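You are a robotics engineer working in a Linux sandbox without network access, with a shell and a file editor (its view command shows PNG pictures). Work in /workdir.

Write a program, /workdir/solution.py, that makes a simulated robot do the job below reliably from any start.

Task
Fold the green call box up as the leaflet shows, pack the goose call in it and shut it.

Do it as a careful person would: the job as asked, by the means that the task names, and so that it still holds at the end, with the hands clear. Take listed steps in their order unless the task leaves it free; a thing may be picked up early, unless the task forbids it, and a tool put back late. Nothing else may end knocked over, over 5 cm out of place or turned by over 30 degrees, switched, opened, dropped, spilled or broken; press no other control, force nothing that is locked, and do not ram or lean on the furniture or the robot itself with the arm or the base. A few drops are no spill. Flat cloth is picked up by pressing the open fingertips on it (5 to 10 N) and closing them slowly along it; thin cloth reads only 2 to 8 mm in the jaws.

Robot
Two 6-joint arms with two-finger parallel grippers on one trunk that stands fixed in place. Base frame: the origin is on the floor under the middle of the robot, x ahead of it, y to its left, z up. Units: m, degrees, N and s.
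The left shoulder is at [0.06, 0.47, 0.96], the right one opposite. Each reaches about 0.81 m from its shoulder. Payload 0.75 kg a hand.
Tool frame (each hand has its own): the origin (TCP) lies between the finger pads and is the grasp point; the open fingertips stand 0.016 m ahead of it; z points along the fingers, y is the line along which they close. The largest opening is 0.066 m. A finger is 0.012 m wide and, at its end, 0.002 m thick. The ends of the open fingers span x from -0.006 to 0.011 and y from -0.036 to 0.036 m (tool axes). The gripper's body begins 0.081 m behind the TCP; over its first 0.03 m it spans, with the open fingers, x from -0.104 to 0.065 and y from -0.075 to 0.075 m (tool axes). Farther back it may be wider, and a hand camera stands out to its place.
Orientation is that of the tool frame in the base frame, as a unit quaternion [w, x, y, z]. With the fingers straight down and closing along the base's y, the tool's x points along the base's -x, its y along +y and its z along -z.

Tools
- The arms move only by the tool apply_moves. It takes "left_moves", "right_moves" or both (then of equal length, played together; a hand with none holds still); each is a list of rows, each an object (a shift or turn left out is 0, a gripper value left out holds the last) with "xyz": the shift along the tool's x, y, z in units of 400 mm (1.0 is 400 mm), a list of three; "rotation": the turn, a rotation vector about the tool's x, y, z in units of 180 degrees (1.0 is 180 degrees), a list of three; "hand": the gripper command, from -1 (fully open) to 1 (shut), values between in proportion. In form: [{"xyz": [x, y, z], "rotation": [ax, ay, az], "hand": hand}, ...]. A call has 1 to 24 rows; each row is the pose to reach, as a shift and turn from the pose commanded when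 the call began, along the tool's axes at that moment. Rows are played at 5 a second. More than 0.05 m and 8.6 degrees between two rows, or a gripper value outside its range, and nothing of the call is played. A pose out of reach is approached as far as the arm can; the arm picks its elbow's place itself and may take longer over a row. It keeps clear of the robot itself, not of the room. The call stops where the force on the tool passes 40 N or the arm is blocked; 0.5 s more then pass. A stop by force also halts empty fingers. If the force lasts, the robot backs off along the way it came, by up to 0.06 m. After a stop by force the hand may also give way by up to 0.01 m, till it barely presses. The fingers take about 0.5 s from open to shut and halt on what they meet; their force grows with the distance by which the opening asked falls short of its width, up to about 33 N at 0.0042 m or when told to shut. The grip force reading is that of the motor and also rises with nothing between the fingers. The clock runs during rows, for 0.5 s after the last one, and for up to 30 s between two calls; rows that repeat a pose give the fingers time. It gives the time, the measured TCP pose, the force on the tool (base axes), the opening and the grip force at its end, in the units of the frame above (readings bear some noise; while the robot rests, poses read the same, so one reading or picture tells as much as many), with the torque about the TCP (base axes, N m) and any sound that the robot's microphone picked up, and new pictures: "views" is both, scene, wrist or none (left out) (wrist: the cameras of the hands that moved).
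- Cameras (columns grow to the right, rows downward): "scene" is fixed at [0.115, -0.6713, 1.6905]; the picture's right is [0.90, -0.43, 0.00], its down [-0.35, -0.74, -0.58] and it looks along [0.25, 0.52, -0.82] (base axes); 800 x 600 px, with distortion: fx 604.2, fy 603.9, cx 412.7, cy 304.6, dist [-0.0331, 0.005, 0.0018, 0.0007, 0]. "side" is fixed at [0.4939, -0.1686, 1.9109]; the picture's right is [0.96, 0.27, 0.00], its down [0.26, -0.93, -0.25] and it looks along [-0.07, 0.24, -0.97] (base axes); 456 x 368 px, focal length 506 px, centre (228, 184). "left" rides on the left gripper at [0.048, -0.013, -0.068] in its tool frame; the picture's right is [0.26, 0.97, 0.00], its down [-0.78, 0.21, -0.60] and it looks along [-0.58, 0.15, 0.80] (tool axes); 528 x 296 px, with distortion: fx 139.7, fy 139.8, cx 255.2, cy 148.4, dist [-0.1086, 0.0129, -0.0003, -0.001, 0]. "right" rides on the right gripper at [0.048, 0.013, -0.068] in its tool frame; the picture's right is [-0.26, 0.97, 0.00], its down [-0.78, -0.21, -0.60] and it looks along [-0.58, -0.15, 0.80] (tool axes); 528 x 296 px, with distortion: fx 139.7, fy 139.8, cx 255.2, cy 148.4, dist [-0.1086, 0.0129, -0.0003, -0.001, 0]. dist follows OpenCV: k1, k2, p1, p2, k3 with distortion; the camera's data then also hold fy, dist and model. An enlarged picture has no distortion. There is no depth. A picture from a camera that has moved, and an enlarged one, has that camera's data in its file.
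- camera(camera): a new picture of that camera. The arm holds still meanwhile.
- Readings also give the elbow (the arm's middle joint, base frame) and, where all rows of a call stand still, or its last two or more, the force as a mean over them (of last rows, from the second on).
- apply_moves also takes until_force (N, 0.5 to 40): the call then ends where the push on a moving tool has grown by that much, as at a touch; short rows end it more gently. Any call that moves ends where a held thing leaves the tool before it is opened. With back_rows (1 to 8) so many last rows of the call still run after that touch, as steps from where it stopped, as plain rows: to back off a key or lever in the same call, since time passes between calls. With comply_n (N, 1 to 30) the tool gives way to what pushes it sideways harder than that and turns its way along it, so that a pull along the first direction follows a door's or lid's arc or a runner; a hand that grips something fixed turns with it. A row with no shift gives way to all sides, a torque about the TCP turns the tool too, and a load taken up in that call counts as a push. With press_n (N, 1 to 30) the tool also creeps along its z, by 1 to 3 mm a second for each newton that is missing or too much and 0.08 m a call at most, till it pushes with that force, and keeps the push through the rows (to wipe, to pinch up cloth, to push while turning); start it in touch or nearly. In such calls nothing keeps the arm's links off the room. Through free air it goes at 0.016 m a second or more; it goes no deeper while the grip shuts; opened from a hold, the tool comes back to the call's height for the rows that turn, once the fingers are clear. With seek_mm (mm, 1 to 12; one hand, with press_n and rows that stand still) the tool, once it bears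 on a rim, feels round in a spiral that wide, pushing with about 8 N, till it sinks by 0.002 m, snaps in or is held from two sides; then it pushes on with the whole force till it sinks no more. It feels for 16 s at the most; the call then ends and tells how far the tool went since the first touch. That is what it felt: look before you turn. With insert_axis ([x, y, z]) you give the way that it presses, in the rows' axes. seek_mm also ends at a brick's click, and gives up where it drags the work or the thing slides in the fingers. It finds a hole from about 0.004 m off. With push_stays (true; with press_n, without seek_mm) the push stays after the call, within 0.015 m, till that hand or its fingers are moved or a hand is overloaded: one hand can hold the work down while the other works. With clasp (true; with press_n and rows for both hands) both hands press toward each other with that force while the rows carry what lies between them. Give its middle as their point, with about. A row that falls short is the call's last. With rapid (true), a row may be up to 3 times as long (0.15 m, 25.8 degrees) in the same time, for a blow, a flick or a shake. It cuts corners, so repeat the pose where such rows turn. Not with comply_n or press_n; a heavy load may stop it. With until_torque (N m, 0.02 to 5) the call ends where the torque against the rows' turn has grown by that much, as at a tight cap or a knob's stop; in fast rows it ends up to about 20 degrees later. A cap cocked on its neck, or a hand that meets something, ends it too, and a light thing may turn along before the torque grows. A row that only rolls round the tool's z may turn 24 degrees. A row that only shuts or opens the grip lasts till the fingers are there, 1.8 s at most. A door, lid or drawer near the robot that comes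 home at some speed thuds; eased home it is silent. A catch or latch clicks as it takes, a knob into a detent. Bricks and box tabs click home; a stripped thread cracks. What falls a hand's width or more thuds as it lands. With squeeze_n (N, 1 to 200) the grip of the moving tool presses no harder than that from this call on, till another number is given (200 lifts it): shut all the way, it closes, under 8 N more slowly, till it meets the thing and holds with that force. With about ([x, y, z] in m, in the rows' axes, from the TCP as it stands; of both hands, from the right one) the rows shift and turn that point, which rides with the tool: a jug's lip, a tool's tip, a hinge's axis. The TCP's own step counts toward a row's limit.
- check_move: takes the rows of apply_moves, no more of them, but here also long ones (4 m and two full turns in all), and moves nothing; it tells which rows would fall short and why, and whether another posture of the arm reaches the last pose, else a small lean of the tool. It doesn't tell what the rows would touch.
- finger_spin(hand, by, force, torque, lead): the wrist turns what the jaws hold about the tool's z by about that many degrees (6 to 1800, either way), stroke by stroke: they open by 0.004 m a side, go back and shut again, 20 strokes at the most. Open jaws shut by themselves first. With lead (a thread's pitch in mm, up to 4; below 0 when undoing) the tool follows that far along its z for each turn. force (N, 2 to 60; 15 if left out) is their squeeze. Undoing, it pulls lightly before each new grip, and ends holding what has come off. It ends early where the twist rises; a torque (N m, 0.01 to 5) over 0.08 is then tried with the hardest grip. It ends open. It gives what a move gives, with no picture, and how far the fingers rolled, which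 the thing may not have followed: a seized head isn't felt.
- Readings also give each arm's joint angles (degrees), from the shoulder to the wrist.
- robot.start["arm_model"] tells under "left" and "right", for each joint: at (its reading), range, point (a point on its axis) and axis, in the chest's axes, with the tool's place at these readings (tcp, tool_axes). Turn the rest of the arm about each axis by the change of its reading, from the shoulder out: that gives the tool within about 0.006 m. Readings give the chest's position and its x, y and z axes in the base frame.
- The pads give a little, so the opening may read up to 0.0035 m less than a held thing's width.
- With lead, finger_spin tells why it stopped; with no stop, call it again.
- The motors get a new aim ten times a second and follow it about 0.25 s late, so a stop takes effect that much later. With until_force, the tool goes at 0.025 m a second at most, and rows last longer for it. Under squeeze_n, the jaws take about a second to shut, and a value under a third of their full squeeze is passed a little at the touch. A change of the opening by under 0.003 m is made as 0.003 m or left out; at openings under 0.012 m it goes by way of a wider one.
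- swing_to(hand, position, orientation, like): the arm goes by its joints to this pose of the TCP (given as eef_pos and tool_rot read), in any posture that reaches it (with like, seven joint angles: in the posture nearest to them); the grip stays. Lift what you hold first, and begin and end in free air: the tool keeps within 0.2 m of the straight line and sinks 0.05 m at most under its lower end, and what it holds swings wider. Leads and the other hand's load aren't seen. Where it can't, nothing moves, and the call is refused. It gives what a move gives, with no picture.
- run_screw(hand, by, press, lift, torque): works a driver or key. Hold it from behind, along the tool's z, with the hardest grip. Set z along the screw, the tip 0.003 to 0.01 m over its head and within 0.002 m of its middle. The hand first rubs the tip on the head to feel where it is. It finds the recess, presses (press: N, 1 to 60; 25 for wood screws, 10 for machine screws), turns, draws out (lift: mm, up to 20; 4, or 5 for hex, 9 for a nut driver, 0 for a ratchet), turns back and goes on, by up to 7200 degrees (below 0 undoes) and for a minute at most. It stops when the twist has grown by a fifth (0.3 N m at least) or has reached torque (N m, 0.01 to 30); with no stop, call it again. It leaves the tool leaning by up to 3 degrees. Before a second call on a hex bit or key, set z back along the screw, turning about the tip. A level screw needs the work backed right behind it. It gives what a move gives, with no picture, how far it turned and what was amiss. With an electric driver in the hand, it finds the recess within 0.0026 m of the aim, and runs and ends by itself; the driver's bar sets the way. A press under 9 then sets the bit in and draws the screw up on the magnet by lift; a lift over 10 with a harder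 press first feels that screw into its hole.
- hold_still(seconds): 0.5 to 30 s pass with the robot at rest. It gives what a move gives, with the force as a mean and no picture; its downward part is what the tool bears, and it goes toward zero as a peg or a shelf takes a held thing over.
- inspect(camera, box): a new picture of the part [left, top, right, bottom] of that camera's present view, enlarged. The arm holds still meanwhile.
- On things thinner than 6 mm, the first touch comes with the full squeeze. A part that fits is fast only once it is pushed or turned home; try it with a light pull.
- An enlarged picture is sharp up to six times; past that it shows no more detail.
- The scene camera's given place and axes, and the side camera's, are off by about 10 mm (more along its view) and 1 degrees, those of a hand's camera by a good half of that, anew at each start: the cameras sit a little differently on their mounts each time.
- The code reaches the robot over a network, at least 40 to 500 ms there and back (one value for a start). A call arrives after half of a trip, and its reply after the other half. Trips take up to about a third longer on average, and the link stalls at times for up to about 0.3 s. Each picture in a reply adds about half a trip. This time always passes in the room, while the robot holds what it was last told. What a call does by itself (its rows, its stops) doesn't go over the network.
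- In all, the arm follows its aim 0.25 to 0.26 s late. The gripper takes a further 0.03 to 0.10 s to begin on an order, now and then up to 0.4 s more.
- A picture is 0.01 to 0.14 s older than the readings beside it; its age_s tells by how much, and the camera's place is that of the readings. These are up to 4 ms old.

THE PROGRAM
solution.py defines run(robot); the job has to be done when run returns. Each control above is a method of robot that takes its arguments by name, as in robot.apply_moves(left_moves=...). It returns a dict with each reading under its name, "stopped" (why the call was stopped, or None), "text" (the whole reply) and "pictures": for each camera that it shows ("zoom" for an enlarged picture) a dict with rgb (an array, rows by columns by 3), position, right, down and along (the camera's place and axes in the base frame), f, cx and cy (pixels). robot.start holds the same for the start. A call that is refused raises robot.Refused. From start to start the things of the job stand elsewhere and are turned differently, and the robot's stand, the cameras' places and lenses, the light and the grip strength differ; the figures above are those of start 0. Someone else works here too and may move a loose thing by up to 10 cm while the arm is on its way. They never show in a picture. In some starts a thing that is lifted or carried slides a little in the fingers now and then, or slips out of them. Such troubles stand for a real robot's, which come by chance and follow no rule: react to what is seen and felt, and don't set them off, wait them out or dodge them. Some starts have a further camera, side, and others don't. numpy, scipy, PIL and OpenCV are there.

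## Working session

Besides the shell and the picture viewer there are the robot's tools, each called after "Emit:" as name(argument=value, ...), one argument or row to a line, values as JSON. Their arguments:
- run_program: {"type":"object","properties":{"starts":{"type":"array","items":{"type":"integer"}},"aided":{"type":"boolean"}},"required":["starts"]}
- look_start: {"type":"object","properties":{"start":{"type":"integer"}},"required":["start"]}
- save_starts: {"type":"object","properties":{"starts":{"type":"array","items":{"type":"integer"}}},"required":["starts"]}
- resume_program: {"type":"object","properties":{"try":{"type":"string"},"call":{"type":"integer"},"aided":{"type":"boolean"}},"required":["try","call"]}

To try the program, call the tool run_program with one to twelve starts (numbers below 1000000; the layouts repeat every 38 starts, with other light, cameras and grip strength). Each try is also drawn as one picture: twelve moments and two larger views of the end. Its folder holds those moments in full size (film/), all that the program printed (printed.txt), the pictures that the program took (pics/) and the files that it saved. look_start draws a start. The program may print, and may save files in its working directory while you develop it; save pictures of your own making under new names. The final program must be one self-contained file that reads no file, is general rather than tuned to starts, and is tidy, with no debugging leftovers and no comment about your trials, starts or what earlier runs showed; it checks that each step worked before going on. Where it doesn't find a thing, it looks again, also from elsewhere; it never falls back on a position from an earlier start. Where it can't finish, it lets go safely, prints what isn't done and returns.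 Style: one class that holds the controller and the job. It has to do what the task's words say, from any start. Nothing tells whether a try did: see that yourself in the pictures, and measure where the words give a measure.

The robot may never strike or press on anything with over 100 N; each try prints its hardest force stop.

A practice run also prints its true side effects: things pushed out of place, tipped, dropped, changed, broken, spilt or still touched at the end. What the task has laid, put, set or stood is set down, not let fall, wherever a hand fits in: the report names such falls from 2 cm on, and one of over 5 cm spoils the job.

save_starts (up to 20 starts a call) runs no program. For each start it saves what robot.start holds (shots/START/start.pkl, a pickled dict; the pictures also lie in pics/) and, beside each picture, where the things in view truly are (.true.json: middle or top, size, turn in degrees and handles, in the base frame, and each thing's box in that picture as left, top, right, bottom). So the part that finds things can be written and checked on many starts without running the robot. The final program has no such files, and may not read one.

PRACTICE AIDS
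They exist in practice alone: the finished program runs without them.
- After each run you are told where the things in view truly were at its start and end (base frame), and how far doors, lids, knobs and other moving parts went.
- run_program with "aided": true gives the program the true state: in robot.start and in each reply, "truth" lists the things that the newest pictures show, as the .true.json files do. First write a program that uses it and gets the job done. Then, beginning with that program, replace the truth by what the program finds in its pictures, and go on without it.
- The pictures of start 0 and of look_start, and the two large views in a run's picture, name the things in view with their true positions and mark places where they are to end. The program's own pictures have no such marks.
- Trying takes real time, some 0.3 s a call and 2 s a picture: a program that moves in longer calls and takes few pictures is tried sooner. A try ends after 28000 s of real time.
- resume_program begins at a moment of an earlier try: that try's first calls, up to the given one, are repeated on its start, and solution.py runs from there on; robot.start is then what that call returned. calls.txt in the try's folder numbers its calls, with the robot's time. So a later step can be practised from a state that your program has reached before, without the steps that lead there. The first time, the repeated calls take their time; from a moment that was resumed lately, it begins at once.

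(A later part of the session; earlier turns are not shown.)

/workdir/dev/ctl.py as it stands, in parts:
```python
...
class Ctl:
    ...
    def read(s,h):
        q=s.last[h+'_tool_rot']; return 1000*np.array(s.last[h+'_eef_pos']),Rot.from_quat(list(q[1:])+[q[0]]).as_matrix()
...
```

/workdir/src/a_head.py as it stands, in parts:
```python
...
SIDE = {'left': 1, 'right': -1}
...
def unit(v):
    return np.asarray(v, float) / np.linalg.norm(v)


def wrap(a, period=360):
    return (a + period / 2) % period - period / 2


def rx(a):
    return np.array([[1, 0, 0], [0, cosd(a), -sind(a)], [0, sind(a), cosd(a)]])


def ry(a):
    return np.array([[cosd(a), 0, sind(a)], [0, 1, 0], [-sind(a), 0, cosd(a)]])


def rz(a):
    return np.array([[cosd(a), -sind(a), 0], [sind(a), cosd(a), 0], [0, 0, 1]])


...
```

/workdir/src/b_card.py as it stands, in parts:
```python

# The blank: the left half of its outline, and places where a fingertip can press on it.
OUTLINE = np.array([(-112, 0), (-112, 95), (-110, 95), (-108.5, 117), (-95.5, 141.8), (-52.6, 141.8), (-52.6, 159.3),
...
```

View /tmp/t.png

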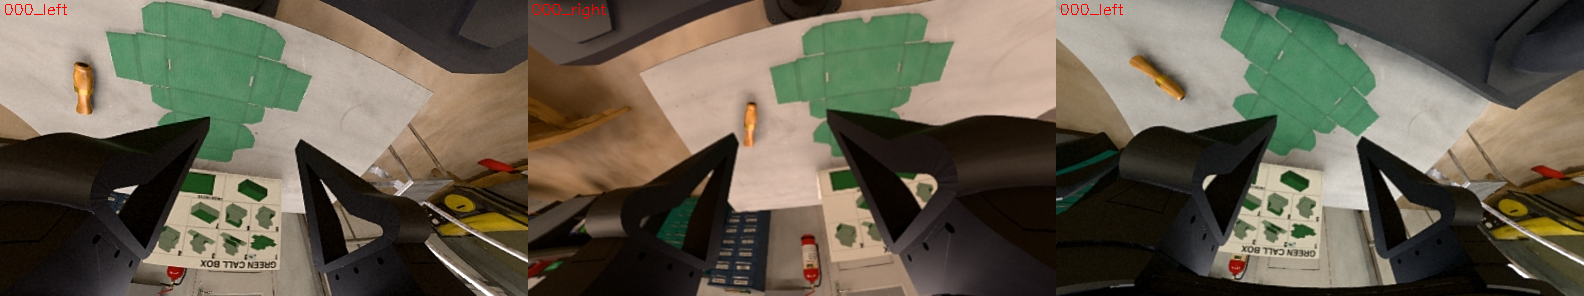

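```bash
cd /workdir && ls runs/*/cal.pkl; for d in $(ls runs/*/cal.pkl); do python3 dev/cal2.py $(dirname $d); tail -22 $(dirname $d)/solution.py; done
```

```text
runs/006_start8/cal.pkl
left 0 rms [0.59 0.58 0.43 0.2  0.17 0.12]
    [ 1.16  0.55 -0.64 -2.62  0.07  0.76] [ 5.31 -1.41 -2.83 -0.28  0.27  0.32]
left 1 rms [0.58 0.52 0.4  0.2  0.18 0.11]
    [ 1.16  0.69 -0.85 -2.63  0.03  0.77] [ 5.28 -1.37 -2.87 -0.29  0.28  0.31] [ 0.   -0.02  0.06 -0.12  0.14 -0.56]
left 2 rms [0.57 0.49 0.41 0.19 0.18 0.11]
    [ 1.17  0.63 -0.76 -2.65  0.03  0.76] [ 5.26 -1.4  -2.85 -0.28  0.27  0.3 ] [-0.   -0.02  0.05 -0.5   0.23 -0.61] [-0.    0.06 -0.07  0.12 -0.02  0.  ]
left 3 rms [0.57 0.43 0.34 0.19 0.18 0.12]
    [ 1.17  0.74 -0.73 -2.64  0.01  0.75] [ 5.29 -1.38 -2.83 -0.29  0.29  0.28] [-0.   -0.03  0.04 -0.63  0.25 -0.49] [ 0.    0.07 -0.07  0.12 -0.03 -0.  ] [ 0.01 -0.02  0.02  0.2  -0.04  0.09]
right 0 rms [0.38 0.37 0.34 0.13 0.12 0.11]
    [ 0.42  0.36 -0.42 -1.25 -0.12 -2.52] [ 0.08  1.27 -3.65 -0.21  0.03 -0.48]
right 1 rms [0.37 0.36 0.29 0.13 0.11 0.11]
    [ 0.41  0.67 -0.22 -1.22 -0.09 -2.54] [ 0.13  1.28 -3.67 -0.22  0.01 -0.49] [-0.   -0.03 -0.06  0.03  0.02 -0.06]
right 2 rms [0.35 0.35 0.29 0.13 0.11 0.11]
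    [ 0.41  0.62 -0.2  -1.23 -0.09 -2.55] [ 0.12  1.29 -3.68 -0.22  0.01 -0.48] [-0.   -0.03 -0.06  0.2   0.02 -0.24] [-0.    0.06 -0.02 -0.05  0.    0.01]
right 3 rms [0.35 0.34 0.27 0.13 0.11 0.1 ]
    [ 0.41  0.68 -0.19 -1.21 -0.09 -2.56] [ 0.16  1.26 -3.76 -0.22  0.02 -0.48] [-0.   -0.04 -0.07  0.    0.   -0.34] [ 0.    0.06 -0.02 -0.04  0.    0.01] [ 0.05 -0.    0.02  0.12  0.01  0.07]
    for h,sg in(('left',1),('right',-1)):
        p=np.array([.36,sg*.15,.9]); c.go(h,(p,DOWN))
        q0=iknear(h,p,DOWN,qmeas(c.last,h))
        for j in range(6):
            for d in(2,2.2,2.0,1.7,1.4,1.1,.8,.5,.2,0,-2,0):
                q=q0.copy(); q[j]+=d
                c.go(h,fk(h,q)); qm=iknear(h,*c.pose(h),q)
                say(h,j,d,np.round(qm-q,2),c.last[h+'_wrist_force'],c.last[h+'_torque'])
        for i in range(22):
            while 1:
                R=rotv([rng.uniform(-45,15)*sg,rng.uniform(-35,20),0])@rotv([0,0,rng.uniform(-100,100)])@DOWN
                p=W(rng.uniform(-10,120),sg*rng.uniform(0,170),rng.uniform(70,160))
                q=iknear(h,p,R,qmeas(c.last,h))
                if q is not None and q[4]>15 and q[1]<62 and q[2]>20 and np.all(np.abs(q)<165): break
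            c.go(h,(p,R,rng.choice([-1,-1,0,1])),views='wrist'); qm=iknear(h,*c.pose(h),q)
            say(h,i,np.round(q),np.round(qm-q,2),c.last[h+'_wrist_force'])
        c.go(h,([.36,sg*.4,1.0],DOWN,-1))
    c.call('camera',camera='scene'); c.call('camera',camera='side')
    c.zoom('side',W(70,0,0),.56); c.zoom('scene',W(70,0,0),.6)
    for u in (-30,180):
        for v in (-110,110): c.zoom('side',W(u,v,0),.29)
    c.save()
```

```bash
cd /workdir && python3 - <<'E'
s=open('src/b_card.py').read()
a=s.index("# The blank: the left half"); b=s.index("PINS = ")
s=s[:a]+'''def both_ways(half):
    return half + [(u, -v) for u, v in half[::-1]]


def blank():
    """The panels of the flat blank, parents first: parent, a point on the crease, the way it folds up from, outline."""
    ear = [(54, 95), (110, 95), (108.5, 117), (95.5, 141.8), (54, 141.8)]
    flap = [(212.1, 82), (244, 82), (252.5, 80.3), (259.6, 75.6), (264.3, 68.5), (266, 60)]
    wing = [(114.5, 86.9), (116, 93), (120.5, 104), (128, 115), (141, 127), (156.5, 138.3), (187, 138.3), (204.5, 86.9)]
    panels = {'base': (None, None, None, both_ways([(-51.5, 98.3), (51.5, 98.3)])),
              'front': ('base', (-51.5, 0), (-1, 0), both_ways([(-102, 0), (-105, 7), (-112, 10), (-112, 95), (-51.5, 95)])),
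              'back': ('base', (51.5, 0), (1, 0), both_ways([(51.5, 95), (112.6, 95)])),
              'lid': ('back', (112.6, 0), (1, 0), both_ways([(112.6, 86.9), (212.1, 86.9)])),
              'flap': ('lid', (212.1, 0), (1, 0), both_ways(flap))}
    for hand, s in SIDE.items():
        for name, parent, v, outline in (
                ('front ear', 'front', 95, [(-u, v) for u, v in ear]), ('back ear', 'back', 95, ear),
                ('outer', 'base', 98.3, [(-52.7, 98.3), (-52.7, 159.3), (52.7, 159.3), (52.7, 98.3)]),
                ('top', hand + ' outer', 159.3, [(-48.5, 159.3), (-48.3, 166.1), (48.3, 166.1), (48.5, 159.3)]),
                ('inner', hand + ' top', 166.1, [(-48.3, 166.1), (-45.6, 224.3), (-10, 224.3), (-9, 227.9), (9, 227.9),
                                                 (10, 224.3), (45.6, 224.3), (48.3, 166.1)]),
                ('wing', 'lid', 86.9, wing)):
            panels[hand + ' ' + name] = (parent, (0, s * v), (0, s), [(u, s * v) for u, v in outline])
    return panels


def rim(outline):
    """Points 6 mm apart round an outline, the direction of the outline at each, and whether it is a corner."""
    points = []
    for a, b in zip(np.array(outline, float), np.roll(outline, -1, axis=0)):
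        count = int(np.ceil(np.linalg.norm(b - a) / 6))
        points += [[*(a + (b - a) * k / count), 0, *unit(b - a), 0, k == 0] for k in range(count)]
    return np.array(points)


PANELS = blank()
RIMS = [rim(outline) for *_, outline in PANELS.values()]
RIM, OWNER = np.vstack(RIMS), np.repeat(np.arange(len(RIMS)), [len(r) for r in RIMS])
OUTLINE = RIM[:, :2]
# A state of the box: the place and turn of its base, and the angle of every crease.
FLAT = dict.fromkeys(['x', 'y', 'z', 'yaw', 'pitch', 'roll', *list(PANELS)[1:]], 0.0)


def placement(box):
    return np.array([box['x'], box['y'], box['z']]), rz(box['yaw']) @ ry(box['pitch']) @ rx(box['roll'])


def folded(box):
    """The rim points of all panels in a state: their places in the card's middle plane, directions and normals."""
    p, R = placement(box)
    frames = {'base': (p + 1.5 * R[:, 2], R)}
    for name, (parent, crease, way, _) in list(PANELS.items())[1:]:
        (p, R), crease = frames[parent], np.array([*crease, 0])
        turned = R @ (ry(-way[0] * box[name]) if way[0] else rx(way[1] * box[name]))
        frames[name] = (p + (R - turned) @ crease, turned)
    p, R = (np.array(part)[OWNER] for part in zip(*frames.values()))
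    return p + np.einsum('nij,nj->ni', R, RIM[:, :3]), np.einsum('nij,nj->ni', R, RIM[:, 3:6]), R[:, :, 2]


'''+s[b:]
open('src/b_card.py','w').write(s)
open('src/b_eyes.py','w').write('''

# A picture: the camera's place, axes and lens, and how green, light and orange each pixel is beside the table.
View = namedtuple('View', 'p R lens green light orange')


def view_of(picture):
    rgb = cv2.GaussianBlur(np.asarray(picture['rgb'], np.float32), (0, 0), 0.6)
    least = rgb.min(axis=2)
    r, g, b = np.moveaxis(rgb / np.median(rgb[least >= np.percentile(least, 85)], axis=0), 2, 0)
    dist = picture.get('dist')
    lens = (picture['f'], picture.get('fy', picture['f']), picture['cx'] - 0.5, picture['cy'] - 0.5,
            *(np.zeros(5) if dist is None else dist))
    orange = np.minimum((r - b) / (r + 0.1) - 0.42, (r - g) / (r + 0.1) - 0.05)
    return View(1000 * np.array(picture['position']), np.column_stack([picture[k] for k in ('right', 'down', 'along')]),
                lens, g - 0.7 * r - 0.3 * b, (r + g + b) / 3, orange)


def project(view, points):
    """The pixels of points; those outside the lens's field land far off the picture."""
    fx, fy, cx, cy, k1, k2, p1, p2, k3 = view.lens
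    x, y, z = np.moveaxis((points - view.p) @ view.R, -1, 0)
    z = np.maximum(z, np.hypot(x, y) / 4 + 1e-6)
    x, y = x / z, y / z
    r = x * x + y * y
    grow = 1 + r * (k1 + r * (k2 + r * k3)) if k2 > 0 else 1 + np.minimum(r, 1) * (k1 + np.minimum(r, 1) * k2)
    return np.stack([fx * (x * grow + 2 * p1 * x * y + p2 * (r + 2 * x * x)) + cx,
                     fy * (y * grow + p1 * (r + 2 * y * y) + 2 * p2 * x * y) + cy], -1)


def sample(image, pixels, outside=0.0):
    return map_coordinates(image, [pixels[..., 1], pixels[..., 0]], order=1, cval=outside)


def evidence(view):
    """1 where a pixel shows card, -1 where it shows what lies behind, 0 where the dark robot may hide either."""
    return np.where(view.green > 0.1, 1, np.where(view.light > 0.45, -1, 0)).astype(np.float32)


def seen_side(view, points, normals):
    return points + 1.5 * normals * np.sign(((view.p - points) * normals).sum(axis=1))[:, None]


def silhouette(view, pixels):
    mask = np.zeros(view.green.shape, np.uint8)
    for panel in range(len(RIMS)):
        cv2.fillPoly(mask, [np.round(16 * pixels[OWNER == panel]).astype(np.int32)], 1, shift=4)
    return mask


def search(views, box, span, turn):
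    """The place and yaw, up to `span` and `turn` from those given, at which the box covers the most green."""
    points = folded({**box, 'x': 0, 'y': 0, 'yaw': 0})[0]
    middles = np.array([points[OWNER == panel].mean(axis=0) for panel in range(len(RIMS))])[OWNER]
    points = (points + 0.12 * (middles - points))[::7]
    maps = [cv2.GaussianBlur(evidence(view), (0, 0), view.lens[0] / 150) for view in views]
    while span > 6:
        steps, turns = np.linspace(-span, span, 21), np.linspace(-turn, turn, 2 * int(np.ceil(turn / 8)) + 3)
        places = np.stack(np.meshgrid(box['x'] + steps, box['y'] + steps, 0), -1).reshape(-1, 1, 3)
        scores = np.array([sum(sample(m, project(view, places + points @ rz(box['yaw'] + a).T)).sum(axis=1)
                               for view, m in zip(views, maps)) for a in turns])
        a, place = np.unravel_index(scores.argmax(), scores.shape)
        box = {**box, 'x': places[place, 0, 0], 'y': places[place, 0, 1], 'yaw': wrap(box['yaw'] + turns[a])}
        span, turn = span / 8, min(turn / 4, 8)
    return box


def overlap(views, maps, box):
    """How well the box's silhouette covers the green and keeps off the rest, as an area at the box (mm2)."""
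    points, _, normals = folded(box)
    return sum(m[silhouette(view, project(view, seen_side(view, points, normals))) > 0].sum()
               * (np.linalg.norm(placement(box)[0] - view.p) / view.lens[0])**2 for view, m in zip(views, maps))


def settle(views, box, loose):
    """Vary the loose values one by one, each by up to its allowance, for the best overlap."""
    maps = [evidence(view) for view in views]
    for share in (1, 0.3):
        for name, allowance in loose.items():
            trials = [{**box, name: box[name] + share * allowance * t} for t in np.linspace(-1, 1, 9)]
            scores = [overlap(views, maps, trial) for trial in trials] - 150 * np.abs(np.linspace(-1, 1, 9))
            box = trials[np.argmax(scores)]
    return box


def edges(view, box, reach):
    """Where the card's outline shows against something light, within `reach` pixels of where it is expected.

    Gives the rim points' numbers, the pixels found and the outline's normals there, and how many were looked for.
    """
    points, directions, normals = folded(box)
    points = seen_side(view, points, normals)
    pixels = project(view, points)
    way = project(view, points + directions) - pixels
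    out = way[:, ::-1] * [1, -1] / (np.linalg.norm(way, axis=1)[:, None] + 1e-9)
    mask = silhouette(view, pixels).astype(np.float32)
    before, after = (sample(mask, pixels[:, None] + s * np.array([2, 3.5, 5])[:, None] * out[:, None], 0.5).mean(axis=1)
                     for s in (-1, 1))
    chosen = np.flatnonzero((np.abs(before - after) > 0.9) & (RIM[:, 6] == 0))
    out, offsets = (out * np.sign(before - after)[:, None])[chosen], np.arange(-reach - 4, reach + 4.1, 0.5)
    lines = pixels[chosen, None] + offsets[:, None] * out[:, None]
    found, hidden = [], 0
    for i, n, green, light in zip(chosen, out, sample(view.green, lines, np.nan), sample(view.light, lines)):
        middle = len(offsets) // 2
        hidden += not (green[middle + 6] > 0.1 or light[middle + 6] > 0.45)
        fall = np.nan_to_num(green[5:-11] - green[11:-5]) * (light[14:-2] > 0.45) * (1 - 0.3 * np.abs(offsets[8:-8]) / reach)
        j = fall.argmax() + 8
        high, low = green[j - 8:j - 4].mean(), green[j + 5:j + 9].mean()
        if fall.max() > 0.06 and high - low > 0.09 and low < 0.08:
            share = np.clip((green[j - 5:j + 6] - low) / (high - low), -0.2, 1.2)
            found.append([i, *(pixels[i] + (offsets[j - 5] - 0.25 + 0.5 * share.sum()) * n), *n])
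    found = np.array(found).reshape(-1, 5)
    return found[:, 0].astype(int), found[:, 1:3], found[:, 3:], len(chosen) - hidden


def fit(views, box, loose, reaches=(10, 6, 3, 2)):
    """Fit the loose values to the card's outline in all views.

    Gives the state, the share of the outline in sight that agrees with it, and how sure each value is.
    """
    names, allowance = list(loose), np.array(list(loose.values()), float)
    x = np.zeros(len(names))

    def state(x):
        return {**box, **{name: box[name] + change for name, change in zip(names, x * allowance)}}

    def misses(x):
        points, _, normals = folded(state(x))
        return np.concatenate([((project(view, seen_side(view, points[i], normals[i])) - pixels) * out).sum(axis=1)
                               for view, (i, pixels, out, _) in zip(views, found)])

    for reach in reaches:
        found = [edges(view, state(x), reach) for view in views]
        miss = misses(x)
        slope = np.column_stack([(misses(x + 0.001 * e) - miss) / 0.001 for e in np.eye(len(x))])
        step = np.zeros(len(x))
        for _ in range(8):
            weight = 1 / ((reach / 3)**2 + (miss + slope @ step)**2) / 3
            sureness = slope.T @ (weight[:, None] * slope) + np.eye(len(x))
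            step = -np.linalg.solve(sureness, slope.T @ (weight * miss) + x)
        x = x + step
    agreed = (np.abs(misses(x)) < 1.5).sum() / max(30, sum(f[3] for f in found))
    return state(x), agreed, dict(zip(names, allowance * np.sqrt(np.diag(np.linalg.inv(sureness)))))
''')
E
cat > dev/lib.py <<'E'
import glob,pickle,json,time,sys,os
exec(''.join(open(f).read() for f in sorted(glob.glob('/workdir/src/*.py')) if 'z_' not in f))
np.set_printoptions(precision=1,suppress=True,linewidth=200)
def draw(view,rgb,box,k=2,crop=True):
    im=cv2.resize(np.asarray(rgb)[...,::-1].copy(),None,fx=k,fy=k,interpolation=cv2.INTER_CUBIC)
    P,_,N=folded(box); px=project(view,seen_side(view,P,N)); q=(px+.5)*k-.5
    for i in range(len(RIMS)): cv2.polylines(im,[np.round(16*q[OWNER==i]).astype(np.int32)],True,(255,0,255),1,cv2.LINE_AA,4)
    i,p,_,_=edges(view,box,2)
    for u in (p+.5)*k-.5: cv2.circle(im,tuple(np.round(u).astype(int)),1,(0,255,255),-1)
    if crop:
        lo=np.clip(q.min(0)-25,0,None).astype(int); hi=np.clip(q.max(0)+25,lo+20,None).astype(int); im=im[lo[1]:hi[1],lo[0]:hi[0]]
    return im
def sheet(ims,cols,w=400,h=300,out='/tmp/t.png'):
    T=[]
    for im in ims:
        t=np.zeros((h,w,3),np.uint8)
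        if im.size:
            k=min(w/im.shape[1],h/im.shape[0]); im=cv2.resize(im,(max(1,int(im.shape[1]*k)),max(1,int(im.shape[0]*k))),interpolation=cv2.INTER_AREA); t[:im.shape[0],:im.shape[1]]=im
        T.append(t)
    while len(T)%cols: T.append(0*T[0])
    cv2.imwrite(out,np.vstack([np.hstack(T[i:i+cols]) for i in range(0,len(T),cols)]))
E
cat > /tmp/t1.py <<'E'
exec(open('/workdir/dev/lib.py').read())
ims=[]
for n in range(38):
    s=pickle.load(open(f'shots/{n}/start.pkl','rb')); T={t['name']:t for t in json.load(open(f'shots/{n}/pics/000_scene.true.json'))['things']}['green call box']
    V={k:view_of(s['pictures'][k]) for k in ('scene','left','right')}; t=time.time()
    b=search(list(V.values()),{**FLAT,'x':380,'y':50,'z':740},260,180); t1=time.time()-t
    o='%d %s'%(n,np.array([b['x']-1000*T['centre'][0],b['y']-1000*T['centre'][1],wrap(b['yaw']-T['yaw']-90)]))
    for k,v in V.items():
        c=search([v],b,45,8); c,ag,sd=fit([v],c,dict(x=30,y=30,z=15,yaw=5,pitch=4,roll=4),(12,8,5,3,2))
        o+=' | %s %.2f %s sd%.1f'%(k[0],ag,np.array([c['z']-740,c['pitch'],c['roll']]),sd['z'])
        if n in (2,11,17,27): ims.append(draw(v,s['pictures'][k]['rgb'],c))
    print(o,'%.1f %.1f'%(t1,time.time()-t-t1))
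sheet(ims,3,500,330)
E
python3 /tmp/t1.py
```

```text
0 [-0.2 10.8  0.5] | s 1.00 [-11.4   0.7   0.1] sd2.2 | l 1.00 [-2.4 -0.9  1.7] sd0.8 | r 0.19 [-2.5  2.2  0.6] sd12.8 0.7 0.2
1 [ 4.2  4.8 -1.5] | s 1.05 [-1.2  0.3  0.9] sd1.2 | l 1.01 [-12.4  -0.9   1.2] sd0.9 | r 1.01 [-0.5  2.2  0.1] sd1.0 0.8 0.3
2 [-3.2  4.5  1. ] | s 0.99 [2.3 0.5 0.2] sd1.3 | l 1.00 [-0.4 -1.3  1.2] sd1.0 | r 0.95 [-6.   0.3  0.3] sd1.4 0.8 0.3
3 [ 0.8  0.5 -0.5] | s 1.00 [ 4.  -0.1 -1. ] sd0.6 | l 1.01 [-3.1 -0.7  1.7] sd1.1 | r 1.01 [-0.1  1.6  1. ] sd1.4 0.8 0.3
4 [ 17.5 -14.2  -1. ] | s 0.99 [16.4 -0.6 -0.7] sd0.8 | l 1.01 [-7.8 -3.2 -1.3] sd1.0 | r 0.99 [-1.6  3.7  0.6] sd1.5 0.8 0.3
5 [23.5  4.8  1.5] | s 0.96 [20.9 -1.5 -0. ] sd3.6 | l 1.01 [-6.3 -2.7  1.6] sd0.8 | r 1.01 [-1.4  2.4  0.2] sd1.5 0.8 0.3
6 [9.8 0.8 0. ] | s 1.02 [ 5.6 -0.4 -0.6] sd1.1 | l 0.98 [-7.5 -1.8  2.1] sd0.9 | r 0.97 [5.3 1.1 0.7] sd1.3 1.0 0.3
7 [4.2 2.2 3. ] | s 1.01 [-14.1  -0.8   0.4] sd1.0 | l 1.00 [-1.3  1.3  0.2] sd0.8 | r 0.99 [-8.3 -1.  -0.8] sd1.1 0.8 0.3
8 [-3.8 -4.5  0. ] | s 0.98 [ 3.6  0.2 -0.3] sd1.0 | l 0.99 [ 0.5  1.7 -1.8] sd0.7 | r 0.98 [-2.8  0.9  0.5] sd0.9 0.8 0.3
9 [-2.5 -9.   0. ] | s 1.00 [ 7.9 -0.3 -0.2] sd0.7 | l 1.00 [3.7 1.7 2.8] sd1.4 | r 0.96 [ 1.7 -2.2 -2.4] sd0.8 0.8 0.3
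10 [10.5  8.5 -2.5] | s 1.01 [-6.1 -0.8  0.4] sd0.6 | l 1.01 [ 2.2 -2.1 -2.6] sd1.0 | r 1.01 [12.   0.2  3.3] sd2.2 0.8 0.3
11 [  7.8 -16.5   1. ] | s 1.01 [ 1.9  0.2 -0.4] sd1.5 | l 1.00 [13.3 -0.3 -1.9] sd0.9 | r 1.02 [-10.1  -0.6  -0.9] sd1.5 0.9 0.3
12 [ 16.5 -11.    2. ] | s 1.00 [-3.3  0.1  0.5] sd0.8 | l 1.01 [-10.3  -1.9  -2.2] sd1.1 | r 1.00 [-7.2 -3.3 -3.5] sd1.2 0.9 0.3
13 [19.2 11.2 -0.5] | s 0.99 [19.2 -0.8 -1. ] sd0.9 | l 1.02 [-2.3 -2.7  3.6] sd1.0 | r 1.00 [5.4 0.1 1.8] sd1.1 0.9 0.3
14 [-16.  -15.5   1.5] | s 1.00 [ 7.9 -0.   0.4] sd0.7 | l 1.00 [11.3  2.  -1.2] sd0.8 | r 1.00 [-6.  -2.6 -3.3] sd1.3 0.9 0.3
15 [-12.5  -3.2   3. ] | s 1.01 [14.8  1.  -0.2] sd0.9 | l 1.00 [ 6.9  1.4 -0.7] sd1.0 | r 1.01 [ 2.9 -0.6  0.8] sd2.1 0.8 0.2
16 [ -8.2 -10.2   2. ] | s 1.04 [18.6  0.2  0.6] sd1.1 | l 1.04 [-7.7 -2.2  1.4] sd1.2 | r 1.03 [ 3.4 -0.3 -1. ] sd0.8 0.9 0.3
17 [-6.8  5.2  0.5] | s 0.99 [11.7 -0.1  0. ] sd0.7 | l 1.00 [-8.9  1.3 -1.2] sd0.8 | r 1.01 [14.   2.1 -0.2] sd2.0 1.0 0.3
18 [-7.2 23.  -1. ] | s 0.99 [-13.3   0.8   1.2] sd1.6 | l 1.01 [-5.5  1.   2.3] sd1.1 | r 1.00 [ 0.2 -0.1  1.6] sd2.2 1.0 0.3
19 [ 6.  -4.8  2. ] | s 1.00 [ 1.1 -0.2  0.2] sd1.0 | l 0.99 [ 7.6 -1.1 -0.4] sd1.0 | r 1.03 [-12.9  -4.2  -0.4] sd0.6 0.9 0.3
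20 [ 4.  -0.8  1. ] | s 1.01 [11.1  0.3  0.3] sd0.6 | l 0.98 [-4.6  0.1  0.5] sd0.7 | r 1.02 [-4.8  2.7  3.3] sd1.4 0.9 0.3
21 [-3.2 -8.2 -2. ] | s 1.00 [20.8 -0.5  0.5] sd0.6 | l 1.00 [ 0.9 -1.9 -1. ] sd0.6 | r 0.98 [-4.3  2.1  0.3] sd1.0 0.8 0.3
22 [3.5 1.5 0. ] | s 1.04 [-17.4  -0.4  -0.2] sd1.3 | l 1.00 [12.  -1.4 -2.9] sd2.0 | r 0.96 [5.4 2.6 1.6] sd1.4 0.8 0.2
23 [-28.  20.  -1.] | s 1.02 [19.5  0.2  0.8] sd1.1 | l 1.02 [-6.6  2.7  1.8] sd0.5 | r 0.99 [8.9 0.7 0.3] sd4.0 0.8 0.3
24 [ 1.   5.8 -1. ] | s 1.01 [10.5 -0.  -0.5] sd0.7 | l 1.00 [-3.2  0.8  1.9] sd0.8 | r 0.96 [ 0.5 -0.4  0.7] sd1.2 0.8 0.3
25 [7.  0.5 0. ] | s 0.95 [10.2 -0.8  0.3] sd4.0 | l 1.01 [-5.5 -0.3 -0.1] sd1.0 | r 1.00 [-9.4 -1.9 -0.5] sd1.9 0.8 0.3
26 [-29.8 -15.8   2.5] | s 1.01 [ 9.   1.3 -0.1] sd0.8 | l 0.99 [ 9.5  1.6 -2.2] sd1.5 | r 1.01 [-24.9   1.1  -0.6] sd1.6 0.8 0.3
27 [12.  -9.2  4. ] | s 1.00 [-3.4  0.4 -0.9] sd1.1 | l 1.00 [-5.  -0.4 -0.5] sd0.6 | r 0.00 [0. 0. 0.] sd15.0 0.7 0.3
28 [-2.5  3.  -0.5] | s 0.89 [-9.3  0.4  0.3] sd2.1 | l 1.01 [-1.8 -1.3  0.8] sd1.9 | r 0.99 [-6.1  2.4 -3.5] sd1.1 0.8 0.3
29 [-0.5 12.5  1.5] | s 0.99 [-17.7   0.3  -0.1] sd1.1 | l 0.99 [-5.4  0.9  1.4] sd0.8 | r 1.02 [-10.2  -6.4  -0.3] sd0.6 0.9 0.3
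30 [  93.5  -10.  -105.5] | s 0.22 [-13.3   5.5  -3.3] sd7.3 | l 0.15 [ 5.6 -0.1 -0.8] sd6.2 | r 0.31 [-1.   3.8  2.6] sd10.3 0.7 0.2
31 [10.5 16.2 -1.5] | s 0.99 [-3.8  0.2 -0.3] sd0.7 | l 0.99 [-11.6  -0.9   5.1] sd1.3 | r 0.00 [0. 0. 0.] sd15.0 0.7 0.2
32 [-7.8  6.2  0.5] | s 1.00 [6.1 0.2 0.2] sd0.8 | l 1.02 [-13.7   0.9   2.3] sd1.9 | r 1.01 [ 5.6  0.5 -0.7] sd0.9 0.8 0.3
33 [2.5 8.  0. ] | s 0.99 [ 2.4 -0.4 -0.1] sd0.7 | l 1.00 [ 3.5 -0.2  0.8] sd1.4 | r 1.03 [-2.6 -0.7 -0.5] sd1.2 0.8 0.3
34 [ 2.8 -7.2  1. ] | s 1.01 [ 2.   0.4 -0.3] sd0.7 | l 1.02 [-13.9  -1.    2.2] sd0.7 | r 1.02 [-11.5  -0.4  -1.6] sd1.7 0.9 0.3
35 [-2.  -1.  -1.5] | s 1.00 [-3.8 -0.3  0.5] sd0.5 | l 0.99 [-5.  -0.2  0.1] sd0.6 | r 0.99 [13.6  0.2  1.8] sd1.0 0.9 0.3
36 [15.5 10.5  2.5] | s 0.99 [-14.9   0.    1. ] sd1.0 | l 0.99 [-10.6  -2.9   2.3] sd1.0 | r 0.98 [ 4.4 -4.4 -1.3] sd0.8 0.8 0.3
37 [-15.5 -20.5   4.5] | s 0.99 [-6.9  0.6 -0.3] sd0.7 | l 1.02 [-5.6  3.5 -2.4] sd2.0 | r 1.01 [-24.9   0.3  -4.6] sd1.2 0.9 0.3
```

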